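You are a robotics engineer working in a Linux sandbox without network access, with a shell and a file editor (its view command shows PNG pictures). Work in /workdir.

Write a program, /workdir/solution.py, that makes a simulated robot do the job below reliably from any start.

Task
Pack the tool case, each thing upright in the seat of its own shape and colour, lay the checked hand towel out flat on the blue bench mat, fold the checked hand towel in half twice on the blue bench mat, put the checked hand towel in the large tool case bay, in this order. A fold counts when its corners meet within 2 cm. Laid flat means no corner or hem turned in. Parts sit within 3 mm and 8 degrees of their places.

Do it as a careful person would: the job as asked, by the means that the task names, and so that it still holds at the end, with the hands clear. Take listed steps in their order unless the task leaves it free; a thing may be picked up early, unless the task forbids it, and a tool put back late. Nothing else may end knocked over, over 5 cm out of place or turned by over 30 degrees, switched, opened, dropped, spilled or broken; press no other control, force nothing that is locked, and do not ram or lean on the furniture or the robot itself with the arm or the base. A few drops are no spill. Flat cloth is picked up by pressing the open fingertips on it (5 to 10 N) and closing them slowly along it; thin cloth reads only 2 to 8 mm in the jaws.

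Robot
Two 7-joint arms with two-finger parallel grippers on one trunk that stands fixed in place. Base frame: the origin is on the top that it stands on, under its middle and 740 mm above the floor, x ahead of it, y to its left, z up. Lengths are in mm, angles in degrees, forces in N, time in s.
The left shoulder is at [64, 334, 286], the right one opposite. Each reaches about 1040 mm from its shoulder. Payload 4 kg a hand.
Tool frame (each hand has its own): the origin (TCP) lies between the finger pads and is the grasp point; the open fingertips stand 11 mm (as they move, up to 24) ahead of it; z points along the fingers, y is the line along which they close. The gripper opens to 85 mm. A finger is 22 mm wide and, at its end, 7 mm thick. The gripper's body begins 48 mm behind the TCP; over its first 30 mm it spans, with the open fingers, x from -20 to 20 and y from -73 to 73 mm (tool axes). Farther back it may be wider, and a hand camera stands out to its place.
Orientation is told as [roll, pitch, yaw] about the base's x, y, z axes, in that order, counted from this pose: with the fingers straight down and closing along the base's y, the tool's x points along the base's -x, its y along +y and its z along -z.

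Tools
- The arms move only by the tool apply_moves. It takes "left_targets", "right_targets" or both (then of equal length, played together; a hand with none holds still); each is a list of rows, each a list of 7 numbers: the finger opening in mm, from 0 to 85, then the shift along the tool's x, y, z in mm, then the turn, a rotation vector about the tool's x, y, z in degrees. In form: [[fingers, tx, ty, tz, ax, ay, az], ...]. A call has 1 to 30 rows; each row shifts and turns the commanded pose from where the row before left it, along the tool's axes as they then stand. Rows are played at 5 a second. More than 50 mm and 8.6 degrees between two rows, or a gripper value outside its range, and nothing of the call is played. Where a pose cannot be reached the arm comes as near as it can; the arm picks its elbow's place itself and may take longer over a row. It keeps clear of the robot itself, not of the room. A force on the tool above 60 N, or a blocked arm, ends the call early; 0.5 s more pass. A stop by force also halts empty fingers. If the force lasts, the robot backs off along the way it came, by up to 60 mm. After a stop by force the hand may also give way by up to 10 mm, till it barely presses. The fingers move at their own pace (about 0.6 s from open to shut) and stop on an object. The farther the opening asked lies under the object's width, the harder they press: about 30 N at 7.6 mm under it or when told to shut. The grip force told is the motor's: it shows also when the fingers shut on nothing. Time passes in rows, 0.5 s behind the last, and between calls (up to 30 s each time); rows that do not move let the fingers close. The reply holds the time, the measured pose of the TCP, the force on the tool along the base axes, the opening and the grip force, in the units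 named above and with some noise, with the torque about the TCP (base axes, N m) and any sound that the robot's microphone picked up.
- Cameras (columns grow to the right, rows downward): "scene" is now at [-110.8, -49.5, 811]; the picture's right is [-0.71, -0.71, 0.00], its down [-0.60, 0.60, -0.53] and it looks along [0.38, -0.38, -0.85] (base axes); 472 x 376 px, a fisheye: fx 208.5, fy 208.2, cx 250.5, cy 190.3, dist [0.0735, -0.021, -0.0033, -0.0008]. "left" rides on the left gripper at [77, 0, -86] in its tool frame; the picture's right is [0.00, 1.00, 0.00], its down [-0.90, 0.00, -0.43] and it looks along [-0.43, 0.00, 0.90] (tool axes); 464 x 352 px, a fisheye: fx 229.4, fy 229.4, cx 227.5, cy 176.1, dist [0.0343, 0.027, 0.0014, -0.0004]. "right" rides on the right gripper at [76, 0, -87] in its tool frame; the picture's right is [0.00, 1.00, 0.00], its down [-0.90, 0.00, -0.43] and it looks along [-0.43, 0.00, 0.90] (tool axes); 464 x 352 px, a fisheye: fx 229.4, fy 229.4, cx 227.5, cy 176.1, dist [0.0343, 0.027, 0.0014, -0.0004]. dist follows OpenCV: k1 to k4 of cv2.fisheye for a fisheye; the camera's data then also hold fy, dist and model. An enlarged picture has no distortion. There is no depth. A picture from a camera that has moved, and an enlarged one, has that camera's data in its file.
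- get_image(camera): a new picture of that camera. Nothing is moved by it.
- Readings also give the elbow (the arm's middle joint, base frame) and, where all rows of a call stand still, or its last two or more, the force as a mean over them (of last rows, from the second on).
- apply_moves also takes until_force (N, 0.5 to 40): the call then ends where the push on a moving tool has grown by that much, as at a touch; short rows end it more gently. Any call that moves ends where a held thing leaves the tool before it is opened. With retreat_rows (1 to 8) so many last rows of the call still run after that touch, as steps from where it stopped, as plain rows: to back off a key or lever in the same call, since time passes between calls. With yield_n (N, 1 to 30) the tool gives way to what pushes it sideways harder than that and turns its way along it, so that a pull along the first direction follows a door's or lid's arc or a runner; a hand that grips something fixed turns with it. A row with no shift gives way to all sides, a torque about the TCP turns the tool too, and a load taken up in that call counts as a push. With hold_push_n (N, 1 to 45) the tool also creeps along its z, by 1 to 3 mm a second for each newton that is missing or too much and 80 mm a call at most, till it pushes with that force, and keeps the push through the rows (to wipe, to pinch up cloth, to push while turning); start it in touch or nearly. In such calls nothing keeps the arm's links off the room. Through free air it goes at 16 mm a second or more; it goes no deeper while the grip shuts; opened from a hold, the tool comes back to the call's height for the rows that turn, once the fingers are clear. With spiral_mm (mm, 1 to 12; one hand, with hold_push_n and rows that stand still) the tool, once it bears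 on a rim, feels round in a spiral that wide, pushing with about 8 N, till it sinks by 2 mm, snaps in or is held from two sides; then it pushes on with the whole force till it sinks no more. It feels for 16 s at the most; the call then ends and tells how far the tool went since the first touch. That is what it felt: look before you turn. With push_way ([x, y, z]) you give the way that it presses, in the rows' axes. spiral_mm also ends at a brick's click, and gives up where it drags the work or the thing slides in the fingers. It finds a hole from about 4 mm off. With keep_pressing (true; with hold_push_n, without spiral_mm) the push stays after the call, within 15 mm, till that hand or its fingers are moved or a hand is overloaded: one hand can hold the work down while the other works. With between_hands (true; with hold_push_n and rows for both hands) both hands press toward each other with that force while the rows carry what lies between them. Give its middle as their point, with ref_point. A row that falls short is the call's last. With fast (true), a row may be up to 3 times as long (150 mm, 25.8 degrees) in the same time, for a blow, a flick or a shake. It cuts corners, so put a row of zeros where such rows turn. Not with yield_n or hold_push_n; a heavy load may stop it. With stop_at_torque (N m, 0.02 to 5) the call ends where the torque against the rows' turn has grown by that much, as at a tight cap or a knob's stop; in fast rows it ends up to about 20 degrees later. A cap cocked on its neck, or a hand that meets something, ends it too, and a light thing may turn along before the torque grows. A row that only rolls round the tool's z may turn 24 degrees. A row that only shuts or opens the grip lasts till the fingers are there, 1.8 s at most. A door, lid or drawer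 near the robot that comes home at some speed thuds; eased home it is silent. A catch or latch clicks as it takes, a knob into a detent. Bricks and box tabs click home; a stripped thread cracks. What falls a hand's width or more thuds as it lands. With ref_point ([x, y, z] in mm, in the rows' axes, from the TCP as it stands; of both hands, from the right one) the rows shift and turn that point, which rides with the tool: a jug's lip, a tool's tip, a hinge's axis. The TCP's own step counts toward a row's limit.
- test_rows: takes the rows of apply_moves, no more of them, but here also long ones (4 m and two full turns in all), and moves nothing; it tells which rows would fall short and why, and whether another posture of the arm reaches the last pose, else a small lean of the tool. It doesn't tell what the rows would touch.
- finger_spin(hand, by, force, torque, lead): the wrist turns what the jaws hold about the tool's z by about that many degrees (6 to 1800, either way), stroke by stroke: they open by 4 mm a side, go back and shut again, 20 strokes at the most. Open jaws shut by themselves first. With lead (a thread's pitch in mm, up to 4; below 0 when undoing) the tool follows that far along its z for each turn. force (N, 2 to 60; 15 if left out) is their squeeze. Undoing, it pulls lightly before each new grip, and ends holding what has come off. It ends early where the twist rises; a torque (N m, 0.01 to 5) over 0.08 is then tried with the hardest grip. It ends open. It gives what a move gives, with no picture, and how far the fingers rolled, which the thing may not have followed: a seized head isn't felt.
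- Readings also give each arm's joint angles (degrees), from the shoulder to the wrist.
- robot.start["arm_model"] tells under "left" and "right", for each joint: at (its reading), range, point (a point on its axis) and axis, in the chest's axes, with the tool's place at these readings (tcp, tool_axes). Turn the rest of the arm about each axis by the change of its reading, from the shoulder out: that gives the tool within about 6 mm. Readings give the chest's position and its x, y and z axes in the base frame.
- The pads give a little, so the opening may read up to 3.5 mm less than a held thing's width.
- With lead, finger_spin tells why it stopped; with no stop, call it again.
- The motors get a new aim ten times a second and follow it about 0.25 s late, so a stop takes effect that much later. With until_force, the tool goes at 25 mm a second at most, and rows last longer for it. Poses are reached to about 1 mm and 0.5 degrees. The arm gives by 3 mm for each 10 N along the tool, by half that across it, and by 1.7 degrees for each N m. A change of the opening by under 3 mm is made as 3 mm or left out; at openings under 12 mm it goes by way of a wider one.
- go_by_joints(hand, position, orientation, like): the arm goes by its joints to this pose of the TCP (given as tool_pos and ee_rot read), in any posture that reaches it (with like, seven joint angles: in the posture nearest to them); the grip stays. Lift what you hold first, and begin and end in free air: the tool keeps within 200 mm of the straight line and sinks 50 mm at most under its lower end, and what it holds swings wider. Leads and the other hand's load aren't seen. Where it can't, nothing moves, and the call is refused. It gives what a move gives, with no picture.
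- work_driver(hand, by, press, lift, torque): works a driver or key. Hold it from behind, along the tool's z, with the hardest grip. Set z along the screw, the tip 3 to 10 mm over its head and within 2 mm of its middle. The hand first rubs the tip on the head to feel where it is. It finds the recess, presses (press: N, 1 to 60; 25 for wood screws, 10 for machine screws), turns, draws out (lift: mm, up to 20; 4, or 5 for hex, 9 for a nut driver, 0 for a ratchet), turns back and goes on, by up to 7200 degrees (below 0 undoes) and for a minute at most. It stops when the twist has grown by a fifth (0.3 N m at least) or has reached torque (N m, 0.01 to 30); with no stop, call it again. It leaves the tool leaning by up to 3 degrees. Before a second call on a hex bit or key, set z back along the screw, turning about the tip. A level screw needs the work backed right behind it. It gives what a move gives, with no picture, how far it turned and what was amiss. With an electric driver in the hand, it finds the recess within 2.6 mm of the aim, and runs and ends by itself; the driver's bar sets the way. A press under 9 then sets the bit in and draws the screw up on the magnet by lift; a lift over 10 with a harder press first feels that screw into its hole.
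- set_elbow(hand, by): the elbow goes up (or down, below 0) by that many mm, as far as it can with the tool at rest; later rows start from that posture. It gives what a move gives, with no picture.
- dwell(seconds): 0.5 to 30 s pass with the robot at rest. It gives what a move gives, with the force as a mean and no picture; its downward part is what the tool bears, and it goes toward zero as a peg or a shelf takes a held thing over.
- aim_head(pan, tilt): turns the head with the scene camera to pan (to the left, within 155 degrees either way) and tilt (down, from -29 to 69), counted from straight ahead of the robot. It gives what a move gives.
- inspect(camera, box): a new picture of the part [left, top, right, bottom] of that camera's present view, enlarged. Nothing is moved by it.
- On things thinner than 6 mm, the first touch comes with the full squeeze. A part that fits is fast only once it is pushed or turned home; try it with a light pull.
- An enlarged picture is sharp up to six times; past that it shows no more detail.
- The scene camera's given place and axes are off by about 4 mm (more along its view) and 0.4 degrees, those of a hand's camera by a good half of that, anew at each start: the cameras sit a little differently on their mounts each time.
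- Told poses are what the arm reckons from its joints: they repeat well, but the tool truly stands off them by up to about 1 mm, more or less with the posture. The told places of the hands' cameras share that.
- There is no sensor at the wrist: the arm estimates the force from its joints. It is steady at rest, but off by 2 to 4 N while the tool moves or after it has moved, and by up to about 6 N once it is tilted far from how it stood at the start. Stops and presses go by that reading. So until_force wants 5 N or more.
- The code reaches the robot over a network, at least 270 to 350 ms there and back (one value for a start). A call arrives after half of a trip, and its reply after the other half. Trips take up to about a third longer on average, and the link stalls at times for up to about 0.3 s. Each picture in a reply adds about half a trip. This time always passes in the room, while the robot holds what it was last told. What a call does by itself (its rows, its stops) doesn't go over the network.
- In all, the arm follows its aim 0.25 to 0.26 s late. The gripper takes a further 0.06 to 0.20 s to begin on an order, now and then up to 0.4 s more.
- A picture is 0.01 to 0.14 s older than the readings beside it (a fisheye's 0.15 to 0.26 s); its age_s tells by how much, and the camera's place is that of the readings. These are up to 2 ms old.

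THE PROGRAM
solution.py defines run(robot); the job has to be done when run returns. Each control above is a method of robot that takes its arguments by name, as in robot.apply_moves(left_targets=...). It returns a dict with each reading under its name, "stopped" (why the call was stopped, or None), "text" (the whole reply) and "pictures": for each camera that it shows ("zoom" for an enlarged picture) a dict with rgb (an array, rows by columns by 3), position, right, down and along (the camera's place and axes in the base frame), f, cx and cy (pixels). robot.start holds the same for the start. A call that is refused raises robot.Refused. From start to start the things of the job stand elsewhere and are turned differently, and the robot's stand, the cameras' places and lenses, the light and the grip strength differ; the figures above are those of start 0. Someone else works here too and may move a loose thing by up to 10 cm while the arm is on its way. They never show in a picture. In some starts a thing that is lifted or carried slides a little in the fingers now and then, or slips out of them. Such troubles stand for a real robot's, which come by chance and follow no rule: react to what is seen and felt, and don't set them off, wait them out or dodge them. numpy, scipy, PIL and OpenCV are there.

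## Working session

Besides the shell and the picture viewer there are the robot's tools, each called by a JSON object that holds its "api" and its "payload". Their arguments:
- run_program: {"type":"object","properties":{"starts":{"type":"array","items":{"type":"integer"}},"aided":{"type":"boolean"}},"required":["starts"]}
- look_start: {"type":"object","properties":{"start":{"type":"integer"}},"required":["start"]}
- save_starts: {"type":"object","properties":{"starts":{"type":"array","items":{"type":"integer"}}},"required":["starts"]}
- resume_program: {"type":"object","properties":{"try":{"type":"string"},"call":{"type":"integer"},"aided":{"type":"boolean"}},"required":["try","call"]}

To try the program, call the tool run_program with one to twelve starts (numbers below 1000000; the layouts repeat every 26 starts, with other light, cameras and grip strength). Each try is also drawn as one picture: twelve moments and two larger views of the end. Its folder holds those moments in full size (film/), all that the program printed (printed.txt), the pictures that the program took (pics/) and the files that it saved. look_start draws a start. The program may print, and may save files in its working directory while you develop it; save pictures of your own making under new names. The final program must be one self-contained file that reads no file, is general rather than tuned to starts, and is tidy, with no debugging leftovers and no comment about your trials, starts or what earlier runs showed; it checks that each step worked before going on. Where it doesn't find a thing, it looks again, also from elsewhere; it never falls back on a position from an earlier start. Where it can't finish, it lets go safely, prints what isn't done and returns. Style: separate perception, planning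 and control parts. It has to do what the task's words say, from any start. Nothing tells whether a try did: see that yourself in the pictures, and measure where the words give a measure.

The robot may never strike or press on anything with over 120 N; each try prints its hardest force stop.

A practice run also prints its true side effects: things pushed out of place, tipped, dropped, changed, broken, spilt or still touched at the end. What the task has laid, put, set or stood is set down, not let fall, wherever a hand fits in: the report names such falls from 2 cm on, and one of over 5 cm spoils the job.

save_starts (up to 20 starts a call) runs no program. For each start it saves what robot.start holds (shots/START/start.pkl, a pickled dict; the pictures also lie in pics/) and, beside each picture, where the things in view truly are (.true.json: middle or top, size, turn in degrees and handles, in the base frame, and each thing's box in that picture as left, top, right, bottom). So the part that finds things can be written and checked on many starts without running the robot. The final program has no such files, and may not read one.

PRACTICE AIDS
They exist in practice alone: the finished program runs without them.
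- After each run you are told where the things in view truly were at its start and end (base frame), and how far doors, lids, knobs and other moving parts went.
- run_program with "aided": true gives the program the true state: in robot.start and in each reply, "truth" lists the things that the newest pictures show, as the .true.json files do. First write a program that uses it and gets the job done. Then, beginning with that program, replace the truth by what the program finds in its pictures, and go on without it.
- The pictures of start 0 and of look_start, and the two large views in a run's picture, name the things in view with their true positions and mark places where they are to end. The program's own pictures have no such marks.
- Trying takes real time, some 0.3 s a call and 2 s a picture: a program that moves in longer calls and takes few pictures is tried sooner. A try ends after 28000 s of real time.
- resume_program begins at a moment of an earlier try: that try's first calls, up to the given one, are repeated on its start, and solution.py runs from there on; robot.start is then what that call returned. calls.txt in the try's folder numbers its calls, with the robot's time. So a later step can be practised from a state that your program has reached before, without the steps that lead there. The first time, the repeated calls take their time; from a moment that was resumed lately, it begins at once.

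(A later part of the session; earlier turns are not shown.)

```bash
cd /workdir; cat src/j_fold.py src/f_towel_plan.py
```

```text
class Folder:
    """Folds the towel by lifting it along its middle, and stows it. Each step tells where it then lies."""

    def __init__(self, hands):
        self.hands, self.bench, self.arms = hands, hands.bench, hands.arms

    def smooth_corners(self, cloth):
        """Press the corners flat from above, since they keep the curl that a pinch has given them."""
        arms, hands = self.arms, self.hands
        for presses in corner_presses(cloth):
            hands.hover({hand: pose for hand, (pose, _) in presses.items()})
            arms.go({hand: [pose.shifted(*(-7 * way), 28)] for hand, (pose, way) in presses.items()})
            arms.move({hand: [pose.shifted(z=-1)] for hand, (pose, _) in presses.items()}, 5.0, until_force=10)
            arms.move({hand: [arms.pose(hand)] * 5 for hand in presses}, hold_push_n=12)
            hands.lift_off(presses)
        return cloth.middle

    def fold_lengthwise(self, cloth):
        hands, holds = self.hands, first_fold(cloth)
        hands.hover({hand: hold.pose() for hand, hold in holds.items()})
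        holds = {hand: hands.sighted(hand, hold) for hand, hold in holds.items()}
        hands.pinch({hand: hold.pose() for hand, hold in holds.items()})
        return self.lay(*first_laying(holds, self.bench.mat))

    def fold_across(self, cloth):
        """The fold is raised at the spine first: only then do both layers rise between the fingers at the hems."""
        arms, hands, hems, rise = self.arms, self.hands, second_fold(cloth), 55.0
        hands.hover({"left": spine_hold(hems).pose().shifted(*(-35 * hems.inward), 10), "right": hems.pose()})
        hems = hands.sighted("right", hems)
        hands.press({"left": spine_hold(hems).pose(), "right": hems.pose()}, 11.0)
        apart = (arms.pose("left").tips() - arms.pose("right").tips())[:2] @ hems.inward
        hands.gather("left", 11.0)
        spine, start = arms.pose("left"), arms.pose("right")
        inward = (np.sqrt(apart ** 2 - rise ** 2) - apart) * hems.inward
        hands.carry({"left": [spine.shifted(z=10), spine.shifted(*inward, rise)]}, 15.0)
        for _ in range(3):
            hands.gather("right", 24.0)
            hands.carry({"left": [spine.shifted(z=rise)], "right": [arms.pose("right").shifted(z=rise)]}, 15.0)
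            if arms.width("right") > 3.0:
                break
            arms.move({"left": [spine.shifted(*inward, rise)] * 2,
                       "right": [start.shifted(z=24).but(grip=0), start.shifted(z=18)]}, 15.0)
            hands.press({"right": start}, 11.0)
        return self.lay(*second_laying(apart, self.bench.mat))

    def lay(self, ends, laying):
        self.hands.lay(ends, laying)
        return np.mean([end.tips()[:2] for end in ends.values()], 0) + 0.43 * laying.hang * laying.trailing

    def stow(self, cloth):
        hands, hold = self.hands, packet_hold(cloth)
        hands.hover({"right": hold.pose()})
        hold = hands.sighted("right", hold)
        hands.press({"right": hold.pose()}, 10.0)
        hands.gather("right", 25.0, hold.inward)
        way, down = into_bay(self.arms.pose("right"), hold.inward, self.bench.case)
        hands.carry({"right": way}, 20.0)
        hands.carry({"right": down}, 14.0)
        hands.release(["right"])
        return self.bench.case.bay().at


# =============================================================================
# Planning: where to pinch the towel, and how to lay it
# =============================================================================

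PINCH_OPENING, PINCH_DEPTH = 40.0, 15.5
FLAT_OFFSET = 14.0  # from the mat's middle, away from the right arm, so that the left one reaches the near hem


@dataclass(eq=False)
class Pinch:
    """A place to gather the cloth, the way that the gathered ridge runs, and the tip that it goes by."""
    at: np.ndarray
    ridge: float
    tip: Tip = None
    opening: float = PINCH_OPENING


@dataclass(eq=False)
class Hold:
    """One or two pinches to hang the towel from; body is the way in which it lies from them."""
    name: str
    pinches: list
    body: np.ndarray
    worth: float


PINCH_PLACES = ((20.0, PINCH_DEPTH), (26.0, 30.0), (40.0, PINCH_DEPTH), (45.0, 32.0))


def corner_pinch(cloth, tip, attempt):
    """A pinch beside a corner, or across it where it is folded to a narrow point."""
    if tip.angle < 62:
        return Pinch(tip.at + (25 + 12 * (attempt % 3)) * tip.inward, heading(tip.inward), tip)
    along = tip.sides[np.argmax(tip.hems)]
    return hem_pinch(cloth, tip, along, turned(along, 90) * np.sign(tip.inward @ turned(along, 90)), attempt)


def hem_pinch(cloth, tip, along, body, attempt, beyond=0.0):
    """A pinch on a hem near a tip: at first with the outer finger just off the cloth, then at other places."""
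    inset, depth = PINCH_PLACES[attempt % len(PINCH_PLACES)]
    depths = np.arange(-25.0, 30.0)
    line = tip.at + (inset + beyond) * along + np.outer(depths, body)
    on = cloth.covers(line)
    return Pinch(line[np.argmax(on) if on.any() else 25] + depth * body, heading(along), tip)


def holds(cloth, mat, missed=(), done=()):
    """The ways to pick the towel up that should open it further, the most promising first.

    missed lists the places at which pinches have come to nothing, done the names of the holds made so far.
    A hold that has been made lately is worth less. Laying the towel over on its other face opens a tucked hem.
    """
    def misses(*tips):
        return sum(norm(tip.at - place) < 30 for tip in tips for place in missed)

    def lately(word):
        return sum(word in name for name in done[-6:])

    def repeats(word):
        return next((count for count, name in enumerate(reversed(done)) if word not in name), len(done))

    found = []
    for a, b in cloth.long_sides(0.80):
        way, turned_in = unit(heading(b.at - a.at)), [cloth.turned_in(tip.at) for tip in (a, b)]
        pinches = [hem_pinch(cloth, tip, sign * way, turned(way, 90), misses(tip), 1.4 * max(0.0, missing - 8))
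                   for tip, sign, missing in zip((a, b), (1, -1), turned_in)]
        worth = cloth.neatness(a, b) - misses(a, b) - 0.35 * sum("side" in name for name in done[-9:])
        if way[0] > 0:
            found.append(Hold("near side", pinches, turned(way, 90), worth + 4.5 - 1.5 * lately("near side")))
        else:
            found.append(Hold("far side", pinches, turned(way, 90),
                              worth + 6 - 2.5 * repeats("far side") - 1.5 * max(0, repeats("far") - 1)))
            found.append(Hold("side, over", pinches, turned(way, -90), worth + 4.8 - 1.5 * lately("side, over")))
    for a, b in permutations(cloth.tips, 2):
        gap, way = norm(b.at - a.at), unit(heading(b.at - a.at))
        side = np.argmax(a.sides @ way)
        body = turned(way, 90) * np.sign(a.sides[1 - side] @ turned(way, 90))
        if -65 < gap - TOWEL_LENGTH < 18 and a.sides[side] @ way > 0.85 and cloth.spread < 0.88:
            pinches = [hem_pinch(cloth, tip, sign * way, body, misses(tip) + lately("hem") // 3)
                       for tip, sign in ((a, 1), (b, -1))]
            on_top = ramp(cloth.hem_between(a.at, b.at, body), 0.4, 0.92)
            worth = 4 * on_top + 0.5 * a.sure + 0.2 * b.sure + 0.4 * ramp(b.angle, 118, 95) - abs(gap - 385) / 100
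            edge = "near" if body[1] > 0 else "far"
            worth -= misses(a, b) + 0.4 * repeats("hem") + 0.3 * lately("hem") + 1.8 * repeats(edge)
            found.append(Hold(edge + " hem", pinches, body, worth))
        if gap > TOWEL_LENGTH + 15 and way[0] > 0:
            pinches = [corner_pinch(cloth, tip, misses(tip) + lately("diagonal") // 2) for tip in (a, b)]
            worth = 1.5 + ramp(gap, TOWEL_LENGTH, TOWEL_DIAGONAL) + (a.sure + b.sure) / 4
            worth -= 0.5 * misses(a, b) + 0.3 * (repeats("diagonal") + lately("diagonal"))
            found.append(Hold("diagonal", pinches, turned(way, -90), worth))
    for tip in cloth.tips:
        worth = tip.sure + norm(tip.at - cloth.middle) / 500 + 0.2 * ramp(tip.angle, 120, 70) - 0.3 * misses(tip)
        held_last = repeats("corner") and tip.at[0] < cloth.outline[:, 0].min() + 40
        pinch = corner_pinch(cloth, tip, misses(tip) + repeats("corner") // 2)
        found.append(Hold("corner", [pinch], tip.inward, worth - 0.6 * held_last))
    found += [Hold("heap", [Pinch(cloth.middle, ridge, opening=60.0)], ALONG, -1.0) for ridge in (0, 90)]
    return sorted(found, key=lambda hold: -hold.worth)


def peelings(cloth, loose):
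    """Holds on the top layer alone of a towel that is folded amiss; loose tells the ways to its free corners."""
    corners = [cloth.outline[np.argmax(cloth.outline @ way)] for way in loose]
    body = -unit(heading(np.sum(loose, 0)))
    return [Hold("peel", [Pinch(corner - inset * np.array(way), 0.0) for corner, way in zip(corners, loose)], body, 9.0)
            for inset in (28.0, 45.0)]


@dataclass(eq=False)
class Laying:
    """Hanging cloth is let down along a slope, so that it trails flat behind the hands.

    drag is how far its free end is drawn along, brush how far it is first brushed along on a gentler
    slope, lead how far the wrists then lean ahead, and low how high the fingertips stay at the end.
    """
    trailing: np.ndarray
    hang: float
    drag: float
    brush: float = 0.0
    lead: float = 0.0
    low: float = 4.0
    clear: float = 25.0

    def path(self, start, end):
        """Three poses up from a pinch, till the cloth hangs free, and five down to the end."""
        def before_end(distance, height, lead=0.0):
            point = end.tips()
            return Pose.by_tips(point[:2] + distance * self.trailing, point[2] + height, end.psi,
                                end.lean + lead * self.trailing)

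        start, touch = start.but(grip=0), self.hang + self.drag
        top = before_end(touch + 20, self.hang + self.clear)
        return [start.shifted(z=20), start.but(at=(start.at + top.at) / 2).but(z=0.85 * top.at[2] - 20), top,
                before_end(touch + 20, self.hang + 0.4 * self.clear), before_end(touch, self.hang),
                before_end(touch - self.brush, self.hang - self.brush / 4, self.lead / 2),
                before_end(18, 16 + self.low, self.lead), before_end(0, self.low, self.lead)]


def spreading(hold, mat):
    """Where a hold's pinches are set down, and how.

    Beside the right arm there is no room to begin, so what trails toward it ends beyond the mat.
    """
    if len(hold.pinches) == 1:
        return [mat.outward([-230, 32])], Laying(unit(12.0), TOWEL_DIAGONAL, 90.0)
    span = hold.pinches[1].at - hold.pinches[0].at
    if hold.name == "diagonal":
        row, laying = 258, Laying(-ACROSS, 238.0, 25.0)
    elif hold.body @ turned(span, 90) > 0:
        row, laying = FLAT_OFFSET - TOWEL_WIDTH / 2 + 24, Laying(ACROSS, TOWEL_WIDTH - 14, 68.0, low=10.0)
    else:
        row, laying = 285, Laying(-ACROSS, TOWEL_WIDTH - 14, 35.0, low=10.0)
    return [mat.outward([side * norm(span) / 2, row]) for side in (-1, 1)], laying


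def sliding(cloth, mat):
    """Where the hands press beside the near hem, and where to, to draw a spread towel onto the mat; or None."""
    for a, b in cloth.long_sides(0.84):
        yaw, slides = heading(b.at - a.at), {}
        for hand, tip, side in zip(HANDS, (a, b), (-1, 1)):
            inset = np.array([-side * 36.0, 20.0])
            corner = [side * norm(b.at - a.at) / 2, FLAT_OFFSET - TOWEL_WIDTH / 2]
            slides[hand] = (tip.at + turned(inset, yaw), mat.outward(corner + inset))
        draw = min((start - end)[1] for start, end in slides.values())
        if abs(yaw) < 20 and draw > 30 and max(cloth.turned_in(tip.at) for tip in (a, b)) < 14:
            return slides
    return None


def corner_presses(cloth):
    """Both hands' poses on the near corners and on the far ones, each with the way out through its corner."""
    corners = cloth.corners(ALONG)
    outward = unit(heading(sum(unit(heading(corners - np.roll(corners, step, 0))) for step in (1, -1))))
    poses = [Pose.by_tips(corner - 6 * way, MAT.height + 2 + lean / 6, 270.0, -lean * ACROSS, 8.0)
             for corner, way, lean in zip(corners, outward, (20, 0, 0, 0))]
    return [{hand: (poses[index], outward[index]) for hand, index in zip(HANDS, pair)} for pair in ((0, 1), (3, 2))]


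@dataclass(eq=False)
class EdgeHold:
    """A place on an edge of the cloth, and how a hand stands to it: the fingers' middle is depth inside."""
    edge: np.ndarray
    inward: np.ndarray
    depth: float
    psi: float
    opening: float
    lean: np.ndarray = (0.0, 0.0)

    def pose(self):
        dip = 11 * np.sin(np.radians(norm(np.array(self.lean))))
        return Pose.by_tips(self.edge + self.depth * self.inward, MAT.height + 2 + dip, self.psi, self.lean, self.opening)


def first_fold(cloth):
    """The towel is lifted by the middles of its short edges, so that its halves hang side by side."""
    corners = cloth.corners(ALONG)
    left, right = (corners[ends].mean(0) for ends in ([0, 3], [1, 2]))
    way = unit(heading(right - left))
    return {"left": EdgeHold(left, way, 10.0, heading(way) + 180, PINCH_OPENING),
            "right": EdgeHold(right, -way, 12.0, heading(way) + 180, PINCH_OPENING)}


def first_laying(holds, mat):
    """The strip is laid with its fold on the far side."""
    half = norm(holds["right"].pose().at - holds["left"].pose().at) / 2
    ends = {hand: Pose.by_tips(mat.outward([side * half, 118]), MAT.height, 180.0) for hand, side in zip(HANDS, (-1, 1))}
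    return ends, Laying(-ACROSS, (TOWEL_WIDTH - PINCH_OPENING) / 2, 60.0, 65.0, 30.0, 8.0)


def second_fold(cloth):
    """The strip is lifted by the middle of its hems; spine_hold tells the left hand's place."""
    corners = cloth.corners(ALONG)
    way = unit(heading(corners[1] - corners[0] + corners[2] - corners[3]))
    inward, middle = turned(way, 90), corners.mean(0)
    edge = middle + inward * ((corners[:2].mean(0) - middle) @ inward)
    return EdgeHold(edge, inward, 15.0, heading(way) + 270, PINCH_OPENING)


def spine_hold(hems):
    """The hold across the strip from its hems. The left wrist leans away, to leave the right hand room."""
    return replace(hems, depth=TOWEL_WIDTH / 2 - 14, lean=-30 * hems.inward)


def second_laying(apart, mat):
    """The packet is laid with its closed end toward the left arm."""
    left = mat.outward([-175, 130])
    ends = {"left": Pose.by_tips(left, MAT.height + 5, 270.0, -30 * ACROSS),
            "right": Pose.by_tips(left - apart * ACROSS, MAT.height, 270.0)}
    return ends, Laying(ALONG, (TOWEL_LENGTH - PINCH_OPENING) / 2, 55.0, 60.0, 30.0, 9.0, 28.0)


PACKET_INSET = 56.0  # from the corner of the folded towel to the hold that stows it


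def packet_hold(cloth):
    """A deep hold on the closed end of the folded towel, with the outer finger just off it."""
    corners = cloth.corners(ALONG)
    inward = unit(heading(corners[1] - corners[0]))
    return EdgeHold(corners[0] + PACKET_INSET * turned(inward, 90), inward, 31.0, heading(inward) + 270, 72.0, 4 * inward)


def into_bay(start, inward, case):
    """The way up and round, and the way in: the packet is trailed over the bench and the wall, which keeps its corners out."""
    along = unit(wrap(case.body.yaw, 180))
    way, hang, back = turned(along, 90), 160.0, 30.0
    middle = case.bay().at - (TOWEL_WIDTH / 4 - PACKET_INSET) * along

    def at_bay(distance, z, lean):
        return Pose.by_tips(middle + distance * way, z, heading(along) + 180, lean * way)

    def lifted(distance, z):
        return Pose.by_tips(start.tips()[:2] + distance * inward, z, start.psi)

    return ([lifted(0, 25), lifted(50, 0.75 * hang), lifted(140, hang + 50),
             at_bay(-230, hang + 70, back / 2).shifted(*(-80 * along)), at_bay(-335, hang + 50, back)],
            [at_bay(-335, 115, back), at_bay(-240, 85, back), at_bay(-110, 72, back), at_bay(-30, 55, back),
             at_bay(25, 32, back / 2), at_bay(42, CASE_FLOOR + 12, 0)])
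```

```bash
cd /workdir; cat src/i_towel.py src/d_towel_see.py
```

```text
# =============================================================================
# The job: spreading, folding and stowing the towel
# =============================================================================

class TowelHands:
    """Looks at the towel, pinches it and lets it go."""

    def __init__(self, bench):
        self.bench, self.arms = bench, bench.arms
        self.far_side = bench.mat.at[1] + MAT.width / 2 + 190

    def find(self):
        """Find the towel in a wide picture, from over the mat or from beside it."""
        mat = self.bench.mat
        for offset in ((230, 200), (60, 100), (230, -100), (400, 200), (-100, 200)):
            if self.bench.go_to_look(mat.outward(offset), 350):
                cloth = Cloth.find(self.arms.wide_view("right"), mat.outward([100, 70]), 900, mat)
                if cloth and cloth.spread > 0.08:
                    return cloth.middle, 170.0
        raise Trouble("the towel is not to be seen")

    def look(self, middle=None, radius=280.0):
        """The whole towel from above, with the hands out of the way."""
        self.bench.park("left")
        for _ in range(4):
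            if middle is None:
                middle, radius = self.find()
            psi, cloth = 270 if radius > 180 else 180, None
            spot = np.minimum(middle + 0.2 * radius * unit(psi), [np.inf, self.far_side - 110])
            if self.bench.go_to_look(spot, 340, psi):
                view = self.arms.close_view("right", middle, radius + 20)
                cloth = Cloth.find(view, middle, 2 * radius + 120, self.bench.mat)
            if cloth and cloth.whole:
                self.far_side = max(self.far_side, cloth.outline[:, 1].max() - 40)
                return cloth
            middle, radius = (cloth.middle, min(300.0, radius + 60)) if cloth else (None, None)
        raise Trouble("the towel can't be seen whole")

    def pinch_pose(self, pinch, flip=0):
        z = self.bench.foot_at(pinch.at) + tip_reach(pinch.opening) + 2
        return Pose(at_height(pinch.at, z), pinch.ridge + flip, grip=pinch.opening)

    def has_room(self, pose):
        points = pose.at + np.vstack(hand_solids(pose.grip)) @ pose.axes().T
        things = self.bench.case.walls() + [self.bench.case.seat(kind) for kind in self.bench.case.layout]
        return max(points[:, 1].max(), pose.at[1] + 60) < self.far_side and clearance(pose, things) > 3

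    def hover(self, poses):
        """The right hand goes first, since it stands over the towel."""
        arms = self.arms
        poses = {hand: arms.reach[hand].unwound(pose) for hand, pose in poses.items()}
        arms.go({"right": [poses["right"].backed(90)]})
        arms.raise_elbow("right")
        if "left" in poses:
            arms.tuck_left_elbow()
            arms.go({"left": [poses["left"].backed(90)]})
            arms.tuck_left_elbow()

    def correction(self, hand, pinch):
        """How far a pinch's tip lies from where it was seen before, by a look from close by."""
        tip = pinch.tip
        cloth = Cloth.find(self.arms.close_view(hand, tip.at, 75), tip.at, 200, self.bench.mat)
        shifts = [other.at - tip.at for other in cloth.tips if other.inward @ tip.inward > 0.7] if cloth else []
        shift = min(shifts, key=norm, default=None)
        if shift is not None and norm(shift) < 22:
            return shift
        if cloth and cloth.covers(pinch.at[None])[0] and cloth.turned_in(pinch.at) < 40:
            return np.zeros(2)
        raise Trouble("it is not where it was")

    def sighted(self, hand, hold):
        """The hold, by its edge as the hand's camera sees it from close by."""
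        cloth = Cloth.find(self.arms.close_view(hand, hold.edge, 60), hold.edge, 160, self.bench.mat, 6.0)
        depth = cloth.depth_to_edge(hold.edge, hold.inward) if cloth else None
        if depth is None or abs(depth) > 15:
            raise Trouble("its edge is not where it was")
        return replace(hold, edge=hold.edge + depth * hold.inward)

    def touch(self, poses):
        """Bring the open fingertips down on the cloth."""
        poses = {hand: self.arms.reach[hand].unwound(pose) for hand, pose in poses.items()}
        self.arms.go({hand: [pose.shifted(z=22)] for hand, pose in poses.items()})
        self.arms.move({hand: [pose.shifted(z=-1)] for hand, pose in poses.items()}, 5.0, until_force=10)

    def pinch(self, poses):
        """Press lightly and close along the cloth, which takes up one layer or an edge."""
        arms = self.arms
        self.touch(poses)
        arms.move({hand: [arms.pose(hand)] * 4 + [arms.pose(hand).but(grip=0)] * 3 for hand in poses}, hold_push_n=7)
        self.still_holding(poses)

    def press(self, poses, push):
        """Pin the cloth under the open fingertips."""
        self.touch(poses)
        self.arms.move({hand: [self.arms.pose(hand)] * 4 for hand in poses}, hold_push_n=push, keep_pressing=True)

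    def gather(self, hand, push, inward=np.zeros(2)):
        """Close the pressed fingers slowly; the finger that stands inward stays there."""
        pose = self.arms.pose(hand)
        rows = [pose.opened(grip, inward) for grip in np.linspace(pose.grip, 12, int(pose.grip / 5) - 1)]
        self.arms.move({hand: [pose] * 3 + rows + [rows[-1].but(grip=0)] * 3}, hold_push_n=push)
        self.still_holding([hand])

    def lift_off(self, hands):
        for _ in range(2):
            if self.arms.move({hand: [self.arms.pose(hand).but(z=120)] for hand in hands}, 25.0):
                break

    def still_holding(self, hands):
        if any(self.arms.width(hand) < 1.5 for hand in hands):
            raise Trouble("the fingers hold no cloth")

    def in_reach(self, hand, path):
        return [self.arms.reach[hand].eased(pose, 12.0) for pose in path]

    def carry(self, paths, step):
        self.arms.go({hand: self.in_reach(hand, path) for hand, path in paths.items()}, step)
        self.still_holding(paths)

    def lay(self, ends, laying, step=20.0):
        """Lift what is pinched, lay it down, and let it go."""
        paths = {hand: laying.path(self.arms.pose(hand), end) for hand, end in ends.items()}
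        self.carry({hand: path[:3] for hand, path in paths.items()}, step)
        self.arms.rest()
        self.carry({hand: path[3:6] for hand, path in paths.items()}, 14.0)
        self.carry({hand: path[6:] for hand, path in paths.items()}, step)
        self.release(ends)

    def release(self, hands):
        """Open and withdraw; a leaning hand keeps its lower finger still, then draws it from under the cloth."""
        opening, leaving = {}, {}
        for hand in hands:
            pose = self.arms.pose(hand)
            _, across, along = pose.axes().T
            upper = across * np.clip(2.5 * across[2], -1, 1)
            opening[hand] = [pose.shifted(*(upper * grip / 2)).but(grip=grip) for grip in (17.0, 34.0, 34.0)]
            clear = opening[hand][-1].shifted(*(-35 * upper[:2] - 12 * along[:2]), 35 - 20 * norm(upper))
            leaving[hand] = [clear, clear.but(z=max(clear.at[2], 130))]
        self.arms.move(opening)
        for _ in range(2):
            if self.arms.move(leaving, 22.0):
                break

    def give_up(self):
        """Set down on the mat whatever is still held, and open the hands."""
        arms, mat = self.arms, self.bench.mat
        shut = {hand: arms.pose(hand) for hand in HANDS if arms.grip[hand] == 0}
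        if any(arms.width(hand) > 1.5 and pose.at[2] > 60 for hand, pose in shut.items()):
            middle = np.mean([pose.at[:2] for pose in shut.values()], 0)
            shift = mat.outward([0, 60]) - middle
            arms.move({hand: [pose.shifted(z=40), pose.shifted(*shift, 40)] for hand, pose in shut.items()}, 25.0)
            arms.move({hand: self.in_reach(hand, [pose.shifted(*shift).but(z=50)]) for hand, pose in shut.items()}, 25.0)
        self.release([hand for hand in HANDS if hand in shut or arms.pose(hand).at[2] < 100] or ["right"])


class Spreader:
    """Opens the towel out by hanging it from its corners and laying it down again."""

    def __init__(self, hands):
        self.hands, self.bench, self.arms = hands, hands.bench, hands.arms
        self.missed, self.done = [], []

    def run(self, cloth, loose=()):
        """Move the towel once; tells where it should then lie. If it is folded, loose tells the ways to its corners."""
        slides = sliding(cloth, self.bench.mat)
        if slides:
            return self.slide(slides)
        choices = holds(cloth, self.bench.mat, self.missed, self.done)
        hold, poses, ends, laying = self.plan((peelings(cloth, loose) if loose else []) + choices)
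        self.missed += [pinch.tip.at for pinch in hold.pinches if pinch.tip]
        self.hands.hover(poses)
        shifts = {hand: self.hands.correction(hand, pinch) if pinch.tip else np.zeros(2)
                  for hand, pinch in zip(poses, hold.pinches)}
        self.hands.pinch({hand: pose.shifted(*shifts[hand]) for hand, pose in poses.items()})
        self.hands.lay(ends, laying, 30.0)
        self.missed, self.done = [], self.done + [hold.name]
        return np.mean([end.at[:2] for end in ends.values()], 0) + laying.hang / 2 * laying.trailing

    def plan(self, choices):
        """The most promising hold that the arms can make, with the hands' poses at its start and its end."""
        for hold in choices:
            hold = replace(hold, pinches=sorted(hold.pinches, key=lambda pinch: pinch.at @ [1, -0.5]))
            places, laying = spreading(hold, self.bench.mat)
            turn = wrap(heading(laying.trailing) - heading(hold.body))
            poses, ends, paths = {}, {}, {}
            for hand, pinch, place in zip(HANDS[-len(places):], hold.pinches, places):
                reach, options = self.arms.reach[hand], []
                for flip in (0, 180):
                    pose = reach.unwound(self.hands.pinch_pose(pinch, flip))
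                    end = Pose.by_tips(place, MAT.height, pose.psi + turn)
                    path = self.hands.in_reach(hand, laying.path(pose, end))
                    winding = max(abs(reach.winding(step)) for step in path)
                    if arm_cost(reach, pose) < np.inf and winding < 168 and self.hands.has_room(pose):
                        options.append((max(arm_cost(reach, pose), winding / 100), pose, end, path))
                if options:
                    _, poses[hand], ends[hand], paths[hand] = min(options, key=lambda option: option[0])
            if len(poses) == len(places) and self.arms.can(
                    {hand: [poses[hand].but(z=110), poses[hand]] + paths[hand] for hand in poses}):
                return hold, poses, ends, laying
        raise Trouble("no hold on it is in reach")

    def slide(self, slides):
        """Draw the towel onto the mat under the fingertips; what is turned under at its far side rolls out."""
        arms = self.arms
        poses = {hand: Pose.by_tips(start, MAT.height + 2, 180.0, grip=16.0) for hand, (start, _) in slides.items()}
        self.hands.hover(poses)
        self.hands.touch(poses)
        rows = {}
        for hand, (start, end) in slides.items():
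            pose = arms.pose(hand)
            rows[hand] = [pose] * 3 + self.hands.in_reach(hand, [pose.shifted(*step) for step in np.linspace(0, end - start, 7)])
        arms.move(rows, 14.0, hold_push_n=6)
        self.hands.lift_off(slides)
        return self.bench.mat.at


# =============================================================================
# Perception: the towel
# =============================================================================

TOWEL_LENGTH, TOWEL_WIDTH, STRIPE = 393.0, 271.0, 8.0
TOWEL_DIAGONAL = float(np.hypot(TOWEL_LENGTH, TOWEL_WIDTH))
ALONG, ACROSS = np.eye(2)


def redness(rgb):
    return np.log(rgb[..., 0] + 12) - np.log(rgb[..., 1] + 12)


def towel_mask(plan, mat):
    """The largest patch of red checks, with the pale stripes between and beside them."""
    rgb = plan.blur(plan.rgb, 0.6 * plan.step)
    red = plan.opened((hue_likeness(rgb, 0, 17, 0.4) > 0.5) & plan.seen, 3)
    near = cv2.dilate(red.astype(np.uint8), plan.disc(2 * STRIPE + 4)) > 0
    pink = redness(rgb) > max(redness(plan.view.bench).item(), 0.0) + 0.1
    on_mat = (mat.beyond(plan.grid) < -4) & (chroma(rgb)[..., 0] > -0.2)
    mask = plan.closed(red | plan.opened(near & (pink | on_mat) & plan.seen, 4), 1.6 * STRIPE)
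    patches = plan.blobs(mask, 1500)
    return plan.filled(patches[0]) if patches else None


@dataclass(eq=False)
class Tip:
    """A point of the towel's outline, the two sides that run from it, and how like hems they are."""
    at: np.ndarray
    sides: np.ndarray
    hems: np.ndarray

    @property
    def inward(self):
        return unit(heading(self.sides.sum(0)))

    @property
    def angle(self):
        return np.degrees(np.arccos(np.clip(self.sides[0] @ self.sides[1], -1, 1)))

    @property
    def sure(self):
        """0 to 1: how likely this is a corner of the towel and not of a fold."""
        square = ramp(abs(self.angle - 88), 35, 12)
        return float(max(self.hems.min() * (0.6 + 0.4 * square), 0.45 * self.hems.max() * ramp(self.angle, 100, 65)))


class Cloth:
    """The towel as it is seen from above."""

    def __init__(self, plan, mask):
        self.plan, self.mask = plan, mask
        ring = plan.blobs(mask, 0)[0]
        ring = ring if cv2.contourArea(ring.astype(np.float32), True) > 0 else ring[::-1]
        ring = gaussian_filter1d(ring, 1.5 / plan.step, axis=0, mode="wrap")
        run = np.r_[0, np.cumsum(norm(np.diff(ring, axis=0)))]
        self.outline = np.stack([np.interp(np.arange(0, run[-1], 2.0), run, column) for column in ring.T], -1)
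        self.middle = plan.grid[mask].mean(0)
        self.spread = area(self.outline) / (TOWEL_LENGTH * TOWEL_WIDTH)
        around = cv2.dilate(mask.astype(np.uint8), plan.disc(3 * plan.step)) > 0
        self.whole = plan.seen[around].all() and around[1:-1, 1:-1].sum() == around.sum()

    @staticmethod
    def find(view, middle, size, mat, z=8.0):
        plan = Plan(view, middle, size, z, float(np.clip(size / 500, 1.0, 3.0)))
        mask = towel_mask(plan, mat)
        return None if mask is None else Cloth(plan, mask)

    def covers(self, points):
        return self.plan.sample(self.mask, points) > 0.5

    def corners(self, way):
        """The corners of an outline with four straight sides, anticlockwise; the first side runs about this way."""
        middle, _, _, yaw = rectangle(self.outline)
        yaw = heading(way) + wrap(yaw - heading(way), 90)
        lines = []
        for quarter in range(4):
            x, y = turned(self.outline - middle, -yaw - 90 * quarter).T
            side = self.outline[(np.abs(x) < 0.85 * x.max()) & (y < 0.6 * y.min())]
            lines.append(cv2.fitLine(side.astype(np.float32), cv2.DIST_L1, 0, 0.01, 0.01).reshape(2, 2))
        return np.array([point + way * np.linalg.solve(np.stack([way, -other_way], 1), other - point)[0]
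                         for (way, point), (other_way, other) in zip(lines, np.roll(lines, 1, 0))], float)

    def depth_to_edge(self, near, inward):
        """How far inward of a point the outline is met; None where it isn't to be seen."""
        depths = np.arange(-50.0, 50.0, 0.5)
        lines = near + np.outer(depths, inward) + np.arange(-8, 9, 2)[:, None, None] * turned(inward, 90)
        on, seen = self.covers(lines), self.plan.sample(self.plan.seen, lines) > 0.5
        found = [depths[first] for first, row in zip(on.argmax(1), seen) if first > 8 and row[first - 8]]
        return np.median(found) if len(found) >= 5 else None

    def turned_in(self, corner):
        """How far the outline stays short of a corner."""
        return norm(self.outline - corner).min()

    def long_sides(self, least_spread):
        """The ends of both long sides of a towel that is all but spread; the cloth lies to the left of each."""
        if self.spread < least_spread:
            return []
        corners = self.corners(unit(rectangle(self.outline)[3]))
        sides = np.stack([unit(heading(np.roll(corners, step, 0) - corners)) for step in (1, -1)], 1)
        tips = [Tip(corner, pair, np.ones(2)) for corner, pair in zip(corners, sides)]
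        return [tips[:2], tips[2:]]

    def neatness(self, a, b):
        """Up to 3: how straight and full a long side is, and how square its corners are."""
        sure = sum(max((tip.sure for tip in self.tips if norm(tip.at - end.at) < 18), default=0.0) for end in (a, b))
        short = abs(norm(b.at - a.at) - TOWEL_LENGTH) / 20 + (self.turned_in(a.at) + self.turned_in(b.at)) / 15
        return sure + self.hem_between(a.at, b.at, a.sides[1]) - short

    def lies_flat(self):
        """Whether the outline is the towel's full rectangle, with no corner or hem turned in."""
        if self.spread < 0.95:
            return False
        corners = self.corners(ALONG)
        short = [TOWEL_LENGTH, TOWEL_WIDTH] - norm(np.roll(corners, -1, 0) - corners).reshape(2, 2)
        return bool(np.all(short < [13, 5])) and max(self.turned_in(corner) for corner in corners) < 8.5

    def lies_folded(self, length, width):
        """Whether the outline is a filled rectangle of about this size."""
        corners = self.corners(ALONG)
        sides = norm(np.roll(corners, -1, 0) - corners).reshape(2, 2)
        over = sides[:, np.argsort(-sides.sum(0))] - [length, width]
        return bool(np.all((over > -12) & (over < 9))) and area(self.outline) > 0.93 * area(corners)

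    def lies_in(self, bay):
        """Whether it lies within the bay's walls, and covers about a quarter of its full size."""
        return bay.beyond(self.outline).max() < CASE_WALL + 1 and 0.19 < self.spread < 0.30

    def lies_on(self, mat):
        return mat.beyond(self.outline).max() < 0

    @cached_property
    def stripes(self):
        """The slope of the pattern at each cell; none at the outline."""
        plan = self.plan
        smooth = plan.blur(redness(plan.rgb), 1.3)
        inner = cv2.erode(self.mask.astype(np.uint8), plan.disc(7))
        return np.dstack(np.gradient(smooth)[::-1]) * inner[..., None]

    def runs_with_stripes(self, points, way):
        """0 to 1: whether the stripes at these points run this way, as they do beside a hem."""
        slopes = self.plan.sample(self.stripes, points).reshape(-1, 2)
        weight, off = norm(slopes) ** 2, wrap(heading(slopes) - heading(way) - 90, 180)
        return float(ramp(weight @ np.exp(-(off / 14) ** 2) / (weight.sum() + 1e-6), 0.1, 0.3))

    def hem_between(self, start, end, inward):
        """How much of the way between two points the stripes run along it."""
        line = np.linspace(start, end, 120)
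        band = line + np.arange(4.0, 34.0, 2.0)[:, None, None] * inward
        return np.mean([self.runs_with_stripes(part, end - start) for part in np.split(band, 6, axis=1)])

    @cached_property
    def tips(self):
        ring, count = self.outline, len(self.outline)
        back, ahead = np.roll(ring, 13, 0) - ring, np.roll(ring, -13, 0) - ring
        angle = (heading(back) - heading(ahead)) % 360
        tips = []
        for index in np.flatnonzero((angle < 132) & (angle == minimum_filter1d(angle, 17, mode="wrap"))):
            sides, hems = [], []
            for sign in (-1, 1):
                side = ring[(index + sign * np.arange(3, 22)) % count]
                way = unit(heading(side[-7:].mean(0) - side[:7].mean(0)))
                inside = side + np.arange(4.0, 28.0, 1.5)[:, None, None] * turned(way, 90 * sign)
                sides.append(way)
                hems.append(self.runs_with_stripes(inside, way))
            tips.append(Tip(ring[index], np.array(sides), np.array(hems)))
        return tips
```

```bash
cd /workdir; cat src/h_pack.py
```

```text
# =============================================================================
# The job: finding the way round the bench, and packing the case
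# =============================================================================

class Bench:
    """What has been seen on the bench. The right hand works at the case."""

    def __init__(self, arms):
        self.arms = arms
        self.mat = self.case = None

    def survey(self):
        if not self.mat:
            self.find_mat()
        self.park("left")
        self.find_case()

    def find_mat(self):
        for pan in (None, -45, 0, -90, 45, 90):
            if pan is not None:
                self.arms.robot.aim_head(pan=pan, tilt=55)
            view = self.arms.wide_view("scene")
            mat = find_large(view, MAT, (0, 0), 2000)
            if mat:
                mat = fit_thing(view, mat, 10.0, 4.0)
                yaw = mat.yaw + (180 if mat.at @ unit(mat.yaw) < 0 else 0)
                self.arms.set_frame(yaw)
                self.mat = replace(mat, at=turned(mat.at, -yaw), yaw=0.0)
                return
        raise Trouble("the blue mat is not to be seen")

    def park(self, hand):
        """Draw a hand back, high up before its shoulder."""
        arms, reach = self.arms, self.arms.reach[hand]
        spot = at_height(reach.shoulder[:2] + (260, 20 if hand == "left" else -30), 330)
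        if norm(arms.pose(hand).at - spot) > 10:
            arms.go({hand: over(arms.pose(hand), reach.unwound(Pose(spot, 180.0, grip=arms.grip[hand])), 100)})
        arms.raise_elbow(hand)

    def go_to_look(self, spot, z, psi=180.0, hand="right"):
        """Bring the hand's camera to look down on a spot; False if it can't get there."""
        arms, reach = self.arms, self.arms.reach[hand]
        pose = reach.eased(reach.unwound(Pose(at_height(spot, z), psi, grip=arms.grip[hand])))
        path = over(arms.pose(hand), pose)
        if norm(spot - reach.shoulder[:2]) < 150 or not arms.can({hand: path}):
            return False
        arms.go({hand: path})
        arms.raise_elbow(hand)
        return True

    def find_case(self):
        """Find the case and its seats; seeing them from all sides also shows how the camera sits."""
        arms = self.arms
        for offset in ((300, -75), (450, -75), (300, 75), (0, -200)):
            if not self.go_to_look(self.mat.outward(offset), 330, 270):
                continue
            view = arms.wide_view("right")
            body = find_large(view, CASE, view.position[:2], 1000)
            seats = find_seats(view, body) if body else {}
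            if len(seats) >= 3:
                break
        else:
            raise Trouble("the tool case is not to be seen")
        overview, middle = view, np.mean([seat.at for seat in seats.values()], 0)
        seats.update(find_seats(arms.close_view("right", middle, 160, CASE_FLOOR), body))
        sights = []
        for offset, z, psi in (((0, 0), 150, 270), ((-25, 60), 110, 190), ((-25, -60), 110, 170), ((0, 0), 150, 90)):
            if self.go_to_look(middle + offset, z, psi):
                view = arms.close_view("right", middle + offset, z, CASE_FLOOR)
                if len(seats) < len(KINDS):
                    seats = {**find_seats(view, body), **seats}
                sights.append((view, {kind: fit_seat(view, seat, 6.0) for kind, seat in seats.items()
                                      if shows_seat(view, seat)}))
        error, middles = mount_error(sights)
        arms.camera_error["right"] = error
        overview = overview.corrected(error)
        self.mat = fit_thing(overview, self.mat, 15.0, 2.5)
        self.case = Case(fit_thing(overview, body, 15.0, 4.0),
                         {kind: replace(seats[kind], at=at) for kind, at in middles.items()})

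    def find_case_again(self):
        """Look where the case has got to."""
        case = self.case
        if not self.go_to_look(case.body.at - (110, 40), 330, 270):
            raise Trouble("the case is out of reach")
        view = self.arms.wide_view("right")
        body = find_large(view, CASE, case.body.at, 700)
        if not body:
            raise Trouble("the case is not to be seen")
        body = fit_thing(view, body, 15.0, 4.0)
        case.body = replace(body, yaw=case.body.yaw + wrap(body.yaw - case.body.yaw, 180))
        seats = [seat for kind, seat in find_seats(view, body).items()
                 if kind in case.layout and norm(seat.at - case.seat(kind).at) < 15]
        if seats:
            case.follow(seats)

    def foot_at(self, point):
        if self.case.body.beyond(point) < 0:
            return CASE_FLOOR
        return MAT.height if self.mat.beyond(point) < 0 else 0.0


class Packer:
    """Packs the parts into their seats, one by one, and checks each.

    A part is loose (it stands upright at a known place), astray (it was last near a spot, in any attitude) or packed.
    """

    def __init__(self, bench):
        self.bench, self.arms, self.reach = bench, bench.arms, bench.arms.reach["right"]
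        self.loose, self.astray, self.packed = {}, {}, set()
        self.tries, self.troubles = dict.fromkeys(KINDS, 0), dict.fromkeys(KINDS, 0)
        self.rescuer = Rescuer(self)
        self.look_ways = cycle((180.0, 230.0, 130.0))

    def run(self):
        self.search([kind for kind in self.unpacked() if kind not in self.astray])
        self.pack_all()
        self.review()
        self.pack_all()

    def unpacked(self):
        return [kind for kind in KINDS if kind in self.bench.case.layout and kind not in self.packed]

    def pack_all(self):
        while left := [kind for kind in self.unpacked() if self.tries[kind] < 14 and self.troubles[kind] < 6]:
            kind = min(left, key=lambda kind: self.awkwardness(kind) + 4 * self.troubles[kind])
            self.tries[kind] += 1
            try:
                (self.rescuer.step if kind in self.astray else self.pack)(kind)
            except Trouble as trouble:
                print(f"{kind.name}: {trouble}")
                self.troubles[kind] += 1
                in_hand = Placed(kind, self.arms.pose("right").at[:2])
                self.astray[kind] = self.astray.get(kind) or self.loose.pop(kind, in_hand)
                self.arms.let_go("right")

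    # ---- looking for parts

    def search_spots(self):
        """Lines of spots along the bench, from the case toward the robot."""
        mat, case = self.bench.mat, self.bench.case.body
        far = mat.inward(case.at)[0] + CASE.length / 2 - 70
        spots = [mat.outward([x, y]) for y in (-MAT.width / 2 - 65, -70, 90)
                 for x in np.arange(far, -MAT.length / 2, -165)]
        return [spot for spot in spots if spot[0] > self.reach.shoulder[0] + 100]

    def search(self, kinds, near=None):
        """Look along the bench, or outward from a place, till these parts are found."""
        for kind in kinds:
            self.loose.pop(kind, None)
        spots = self.search_spots()
        if near is not None:
            spots = [near] + sorted(spots, key=lambda spot: norm(spot - near))
        psi = next(self.look_ways)
        for spot in spots:
            if all(kind in self.loose and self.loose[kind].score > 0.55 for kind in kinds):
                return
            if self.bench.go_to_look(spot, 200, psi):
                self.note_parts(self.arms.close_view("right", spot, 140), kinds, spot, 340)

    def note_parts(self, view, kinds, spot, size):
        def ruled_out(part):
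            seat = self.bench.case.seat(part.kind)
            taken = [other for other in self.things_but(part.kind) if other.kind.hue is not None
                     or other.kind in self.packed or other.score > part.score]
            return norm(part.at - seat.at) < 12 or any(other.beyond(part.at) < 5 for other in taken)

        for kind in sorted(kinds, key=lambda kind: kind.hue is None):
            part = find_part(view, kind, spot, size, self.bench.foot_at, ruled_out)
            if part and (kind not in self.loose or part.score > self.loose[kind].score):
                self.loose[kind] = part

    # ---- choosing what to do

    def parts_but(self, kind):
        parts = {**self.loose, **self.astray, **{other: self.bench.case.seat(other) for other in self.packed}}
        return [part for other, part in parts.items() if other is not kind]

    def things_but(self, kind):
        return self.parts_but(kind) + self.bench.case.walls()

    def awkwardness(self, kind):
        """Fallen parts go first, then those on the mat, then low ones; hemmed-in ones wait."""
        if kind in self.astray:
            return -14.0
        if kind not in self.loose:
            return 30.0
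        part = self.loose[kind]
        ways = grips(part, self.things_but(kind), self.reach)
        return (ways[0].cost if ways else 25.0) + (-12 if part.foot == MAT.height else 0.7 * KINDS.index(kind))

    def resting_place(self, kind):
        """A free spot on the mat, where a part can be gripped anew."""
        things = self.things_but(kind)
        spots = [self.bench.mat.outward(spot) for spot in ((120, 0), (20, 0), (120, 100), (20, 100), (-80, 100))]
        return Placed(kind, max(spots, key=lambda spot: min(75.0, *(thing.beyond(spot) for thing in things))),
                      0.0, MAT.height)

    def plan(self, part):
        """The best transfer that the arm can make: to the seat, or else to the mat for a new grip."""
        things = self.things_but(part.kind)
        ways = grips(part, things, self.reach)
        found = transfers(ways, self.bench.case.seat(part.kind), things, self.reach, True)[:8]
        found += [replace(way, cost=way.cost + 3)
                  for way in transfers(ways, self.resting_place(part.kind), things, self.reach, False)[:14]]
        for transfer in sorted(found, key=lambda way: way.cost):
            grip = transfer.grip.pose
            path = over(self.arms.pose("right"), grip.backed(85)) + [grip] + carry_path(transfer, things)
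            if self.arms.can({"right": path + [transfer.pose()]}):
                return transfer
        raise Trouble("no grip is in reach")

    # ---- doing it

    def pack(self, kind):
        if kind not in self.loose:
            self.search([kind])
        self.arms.raise_elbow("right")
        transfer = self.approach(kind)
        self.take(transfer)
        if not transfer.seated:
            self.lower(transfer)
            return self.release(transfer)
        aimed = self.aim_at_seat(transfer)
        if aimed and self.insert(aimed):
            self.release(aimed)
            return self.check(aimed)
        self.put_by(transfer)
        self.bench.find_case_again()
        raise Trouble("it didn't go into its seat")

    def approach(self, kind):
        """Stand over the part, and make sure that it is still where it was."""
        for _ in range(5):
            if kind not in self.loose:
                raise Trouble("it is not to be seen")
            part = self.loose[kind]
            transfer = self.plan(part)
            self.arms.go({"right": over(self.arms.pose("right"), transfer.grip.pose.backed(85).but(grip=85))})
            view = self.arms.close_view("right", part.at, kind.length / 2 + 35, part.foot + kind.body)
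            seen = find_part(view, kind, part.at, kind.length + 70, lambda at: part.foot)
            if not seen:
                self.search([kind], near=part.at)
                continue
            self.loose[kind] = seen
            turn = 0.0 if kind.round else wrap(seen.yaw - part.yaw, 180)
            if norm(seen.at - part.at) < 8 and abs(turn) < 6:
                return replace(transfer, grip=transfer.grip.moved_to(seen), turn=transfer.turn - turn)
        raise Trouble("it doesn't stay in one place")

    def take(self, transfer):
        arms, grip = self.arms, transfer.grip
        arms.settle("right", grip.pose.shifted(z=grip.part.kind.height + 4))
        if not arms.move({"right": [grip.pose]}, 4.0, until_force=12):
            raise Trouble("the fingers came down on something")
        arms.go({"right": [grip.holding()] * 2})
        if not -6 < arms.width("right") - grip.width < 2:
            raise Trouble("the fingers did not close on it as they should")
        del self.loose[grip.part.kind]
        arms.go({"right": carry_path(transfer, self.things_but(grip.part.kind))}, 35.0)
        self.still_holding(transfer)

    def still_holding(self, transfer):
        if self.arms.width("right") < transfer.grip.width - 7:
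            raise Trouble("it slipped out")

    def aim_at_seat(self, transfer):
        """The transfer as it has to be for the seat that is now seen, or None."""
        seat = transfer.place
        view = self.arms.close_view("right", seat.at, seat.kind.length / 2 + 25, CASE_FLOOR)
        seen = fit_seat(view, seat, 6.0, 4.0)
        if seen.score < 0.35:
            return None
        self.bench.case.follow([seen])
        turn = 0.0 if seat.kind.round else seen.yaw - seat.yaw
        return replace(transfer, place=seen, turn=transfer.turn + turn)

    def lower(self, transfer):
        """Bring the part down till it touches; tells how far above its place that was."""
        arms, pose = self.arms, transfer.pose()
        near = pose.shifted(z=RIM_TOP - CASE_FLOOR + 7)
        if norm((arms.pose("right").at - pose.at)[:2]) > 5:
            arms.go({"right": [pose.but(z=max(arms.pose("right").at[2], near.at[2]))]}, 25.0)
        arms.settle("right", near)
        self.still_holding(transfer)
        arms.move({"right": [pose.shifted(z=-1.0)]}, 1.8, until_force=7)
        self.still_holding(transfer)
        return arms.pose("right").at[2] - pose.at[2]

    def insert(self, transfer):
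        """Lower the part to the floor of its seat, feeling for the way past the rim."""
        psi = transfer.pose().psi
        for shift in ((0, 0), (1.8, 0), (-1.8, 0), (0, 1.5), (0, -1.5), (3.6, 0), (-3.6, 0)):
            place = replace(transfer.place, at=transfer.place.at + turned(np.array(shift, float), psi))
            short = self.lower(replace(transfer, place=place))
            if not 6 < short < 12:
                return short < 3
            self.arms.go({"right": [self.arms.pose("right").shifted(z=6)]})
        return False

    def release(self, transfer):
        opened = self.arms.pose("right").but(grip=transfer.grip.width + 6)
        self.arms.go({"right": [opened, opened, opened.shifted(z=45)]}, 15.0)
        self.loose[transfer.place.kind] = transfer.place

    def put_by(self, transfer):
        """Stand the part that is held on the mat."""
        spot = self.resting_place(transfer.place.kind)
        aside = replace(transfer, place=replace(spot, yaw=transfer.place.yaw), seated=False)
        high = transfer.pose().at[2] + 55
        self.arms.go({"right": [self.arms.pose("right").but(z=high), aside.pose().but(z=high),
                                aside.pose().shifted(z=25)]}, 30.0)
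        self.lower(aside)
        self.release(aside)

    def check(self, transfer):
        place, kind = transfer.place, transfer.place.kind
        self.arms.go({"right": [transfer.pose().backed(85).but(grip=85)]})
        view = self.arms.close_view("right", place.at, kind.length / 2 + 25, place.foot + kind.body)
        if not sits_in(view, place):
            raise Trouble("it doesn't sit in its seat")
        del self.loose[kind]
        self.packed.add(kind)

    def review(self):
        """Look over the packed parts from two sides; one that is not seen in its seat is astray."""
        bench = self.bench
        doubtful = [bench.case.seat(kind) for kind in self.packed]
        middle = np.mean([bench.case.seat(kind).at for kind in bench.case.layout], 0)
        for offset, psi in (((-25, 60), 190), ((-25, -60), 170)):
            if doubtful and bench.go_to_look(middle + offset, 110, psi):
                view = self.arms.close_view("right", middle + offset, 120, RIM_TOP)
                doubtful = [seat for seat in doubtful if not sits_in(view, seat)]
        for seat in doubtful:
            self.packed.remove(seat.kind)
            self.astray[seat.kind] = seat


class Rescuer:
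    """Finds a part that is astray, and stands it upright on the mat, a quarter turn at a time."""

    def __init__(self, packer):
        self.packer, self.bench, self.arms, self.reach = packer, packer.bench, packer.arms, packer.reach

    def step(self, kind):
        packer, bench = self.packer, self.bench
        part = self.locate(kind)
        packer.astray[kind], things = part.bounds(), packer.things_but(kind)
        upright, seat = part.placed(), bench.case.seat(kind)
        if part.tilt() < 8 and upright.foot < CASE_FLOOR + 3.5 and norm(upright.at - seat.at) < 3:
            del packer.astray[kind]
            return packer.packed.add(kind)
        if part.tilt() < 15 and upright.foot < 8 and bench.mat.beyond(upright.corners()).max() < 0 \
                and grips(upright, things, self.reach):
            return self.stands(upright)
        ways = rightings(part, packer.resting_place(kind), things, [bench.mat, *bench.case.floors()], self.reach)
        for way in ways[:40:4]:
            path = over(self.arms.pose("right"), way.pick.backed(70)) + [way.pick] + righting_path(part, way, things)
            if self.arms.can({"right": path + [way.put]}):
                return self.right(part, way, things)
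        self.shove(part, things)

    def stands(self, part):
        del self.packer.astray[part.kind]
        self.packer.loose[part.kind] = replace(part, foot=MAT.height)

    # ---- finding it

    def locate(self, kind):
        """Look where the part was last, then farther off, and examine each trace of it."""
        packer, bench, arms = self.packer, self.bench, self.arms
        last, seat = packer.astray[kind].at, bench.case.seat(kind)
        examined = []
        for spot in [last, last] + sorted(packer.search_spots(), key=lambda spot: norm(spot - last)):
            if not bench.go_to_look(spot, 200, next(packer.look_ways)):
                continue
            view = arms.close_view("right", spot, 170, 20)
            spots = traces(view, kind, spot, 400, packer.parts_but(kind) + self.look_alikes(kind))
            spots += [place for place in (last, seat.at) if norm(place - spot) < 120]
            guesses = [self.fit([view], kind, place) for place in spots
                       if bench.mat.inward(place)[1] < MAT.width / 2 and norm(place - self.reach.shoulder[:2]) > 150]
            for guess in sorted(guesses, key=lambda guess: -guess.score)[:3]:
                if guess.score > 0.5 and all(norm(guess.middle - part.middle) > 25 for part in examined):
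                    examined.append(self.examine(guess))
                    if examined[-1].score > 1.05:
                        break
            best = max(examined, key=lambda part: part.score, default=None)
            if best and best.score > kind.sure:
                return best
        raise Trouble("it is not to be seen")

    def look_alikes(self, kind):
        """Empty seats and other parts that have this part's colour."""
        packer, case = self.packer, self.bench.case
        seats = [replace(case.seat(other), kind=replace(other, body=0)) for other in case.layout if other not in packer.packed]
        return [thing for thing in seats + packer.parts_but(kind) if thing.kind.hue == kind.hue]

    def fit(self, views, kind, spot):
        bench, things = self.bench, self.packer.things_but(kind)
        lowest = min(bench.foot_at(spot + offset) for offset in 15 * unit(np.arange(0, 360, 90)))
        highest = max([MAT.height] + [thing.foot + thing.kind.height for thing in things + bench.case.floors()
                                      if thing.beyond(spot) < kind.length / 2 + 10])
        return fit_tumbled(views, kind, spot, (lowest, highest + 2), things, self.look_alikes(kind))

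    def examine(self, guess):
        """Look at a part from above and from four sides."""
        spot, views = guess.middle[:2], []
        for turn, off, z in ((315, 125, 85), (225, 125, 85), (180, 0, 110), (135, 125, 85), (45, 125, 85)):
            psi = turn + heading(spot - self.reach.shoulder[:2])
            if self.bench.go_to_look(spot + (HAND_CAMERA[0] - off) * unit(psi), z, psi):
                views.append(self.arms.close_view("right", spot, 75, 20))
        return self.fit(views, guess.kind, spot) if len(views) > 2 else replace(guess, score=0.0)

    # ---- moving it

    def right(self, part, way, things):
        arms, astray = self.arms, self.packer.astray
        arms.go({"right": over(arms.pose("right"), way.pick.backed(70))})
        arms.settle("right", way.pick.backed(45))
        if not arms.move({"right": [way.pick]}, 4.0, until_force=12) and norm(arms.pose("right").at - way.pick.at) > 4:
            raise Trouble("the fingers came down on something")
        arms.go({"right": [arms.pose("right").but(grip=way.put.grip)] * 2})
        if not -6 < arms.width("right") - way.width < 3:
            self.release(way.pick.grip)
            raise Trouble("the fingers did not close on it as they should")
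        del astray[part.kind]
        arms.go({"right": righting_path(part, way, things)}, 30.0)
        if not arms.holds("right"):
            raise Trouble("it slipped out")
        astray[part.kind] = way.after.bounds()
        arms.move({"right": [way.put.shifted(z=-4)]}, 2.5, until_force=7)
        self.release(way.width + 10)
        if way.after.tilt() < 1:
            self.stands(way.after.placed())

    def release(self, opening):
        opened = self.arms.pose("right").but(grip=opening)
        self.arms.go({"right": [opened, opened, opened.backed(45), opened.backed(45).but(z=110)]}, 20.0)
        self.arms.go({"right": [self.arms.pose("right").but(grip=85)]})

    def shove(self, part, things):
        """Slide the part clear with the fingertips on its top, or in its hole."""
        arms = self.arms
        pose, shift = shoving(part, things, self.bench.mat.at, self.reach)
        arms.go({"right": over(arms.pose("right"), pose.shifted(z=15))})
        touched = not arms.move({"right": [pose.shifted(z=part.middle[2] - pose.tips()[2])]}, 3.0, until_force=7)
        arms.move({"right": [arms.pose("right").shifted(*shift)]}, 5.0, **(dict(hold_push_n=8) if touched else dict(until_force=9)))
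        arms.go({"right": [arms.pose("right").but(z=110), arms.pose("right").but(z=110, grip=85)]})
        self.packer.astray[part.kind] = replace(part, middle=part.middle + at_height(shift, 0)).bounds()
        self.bench.find_case_again()
```

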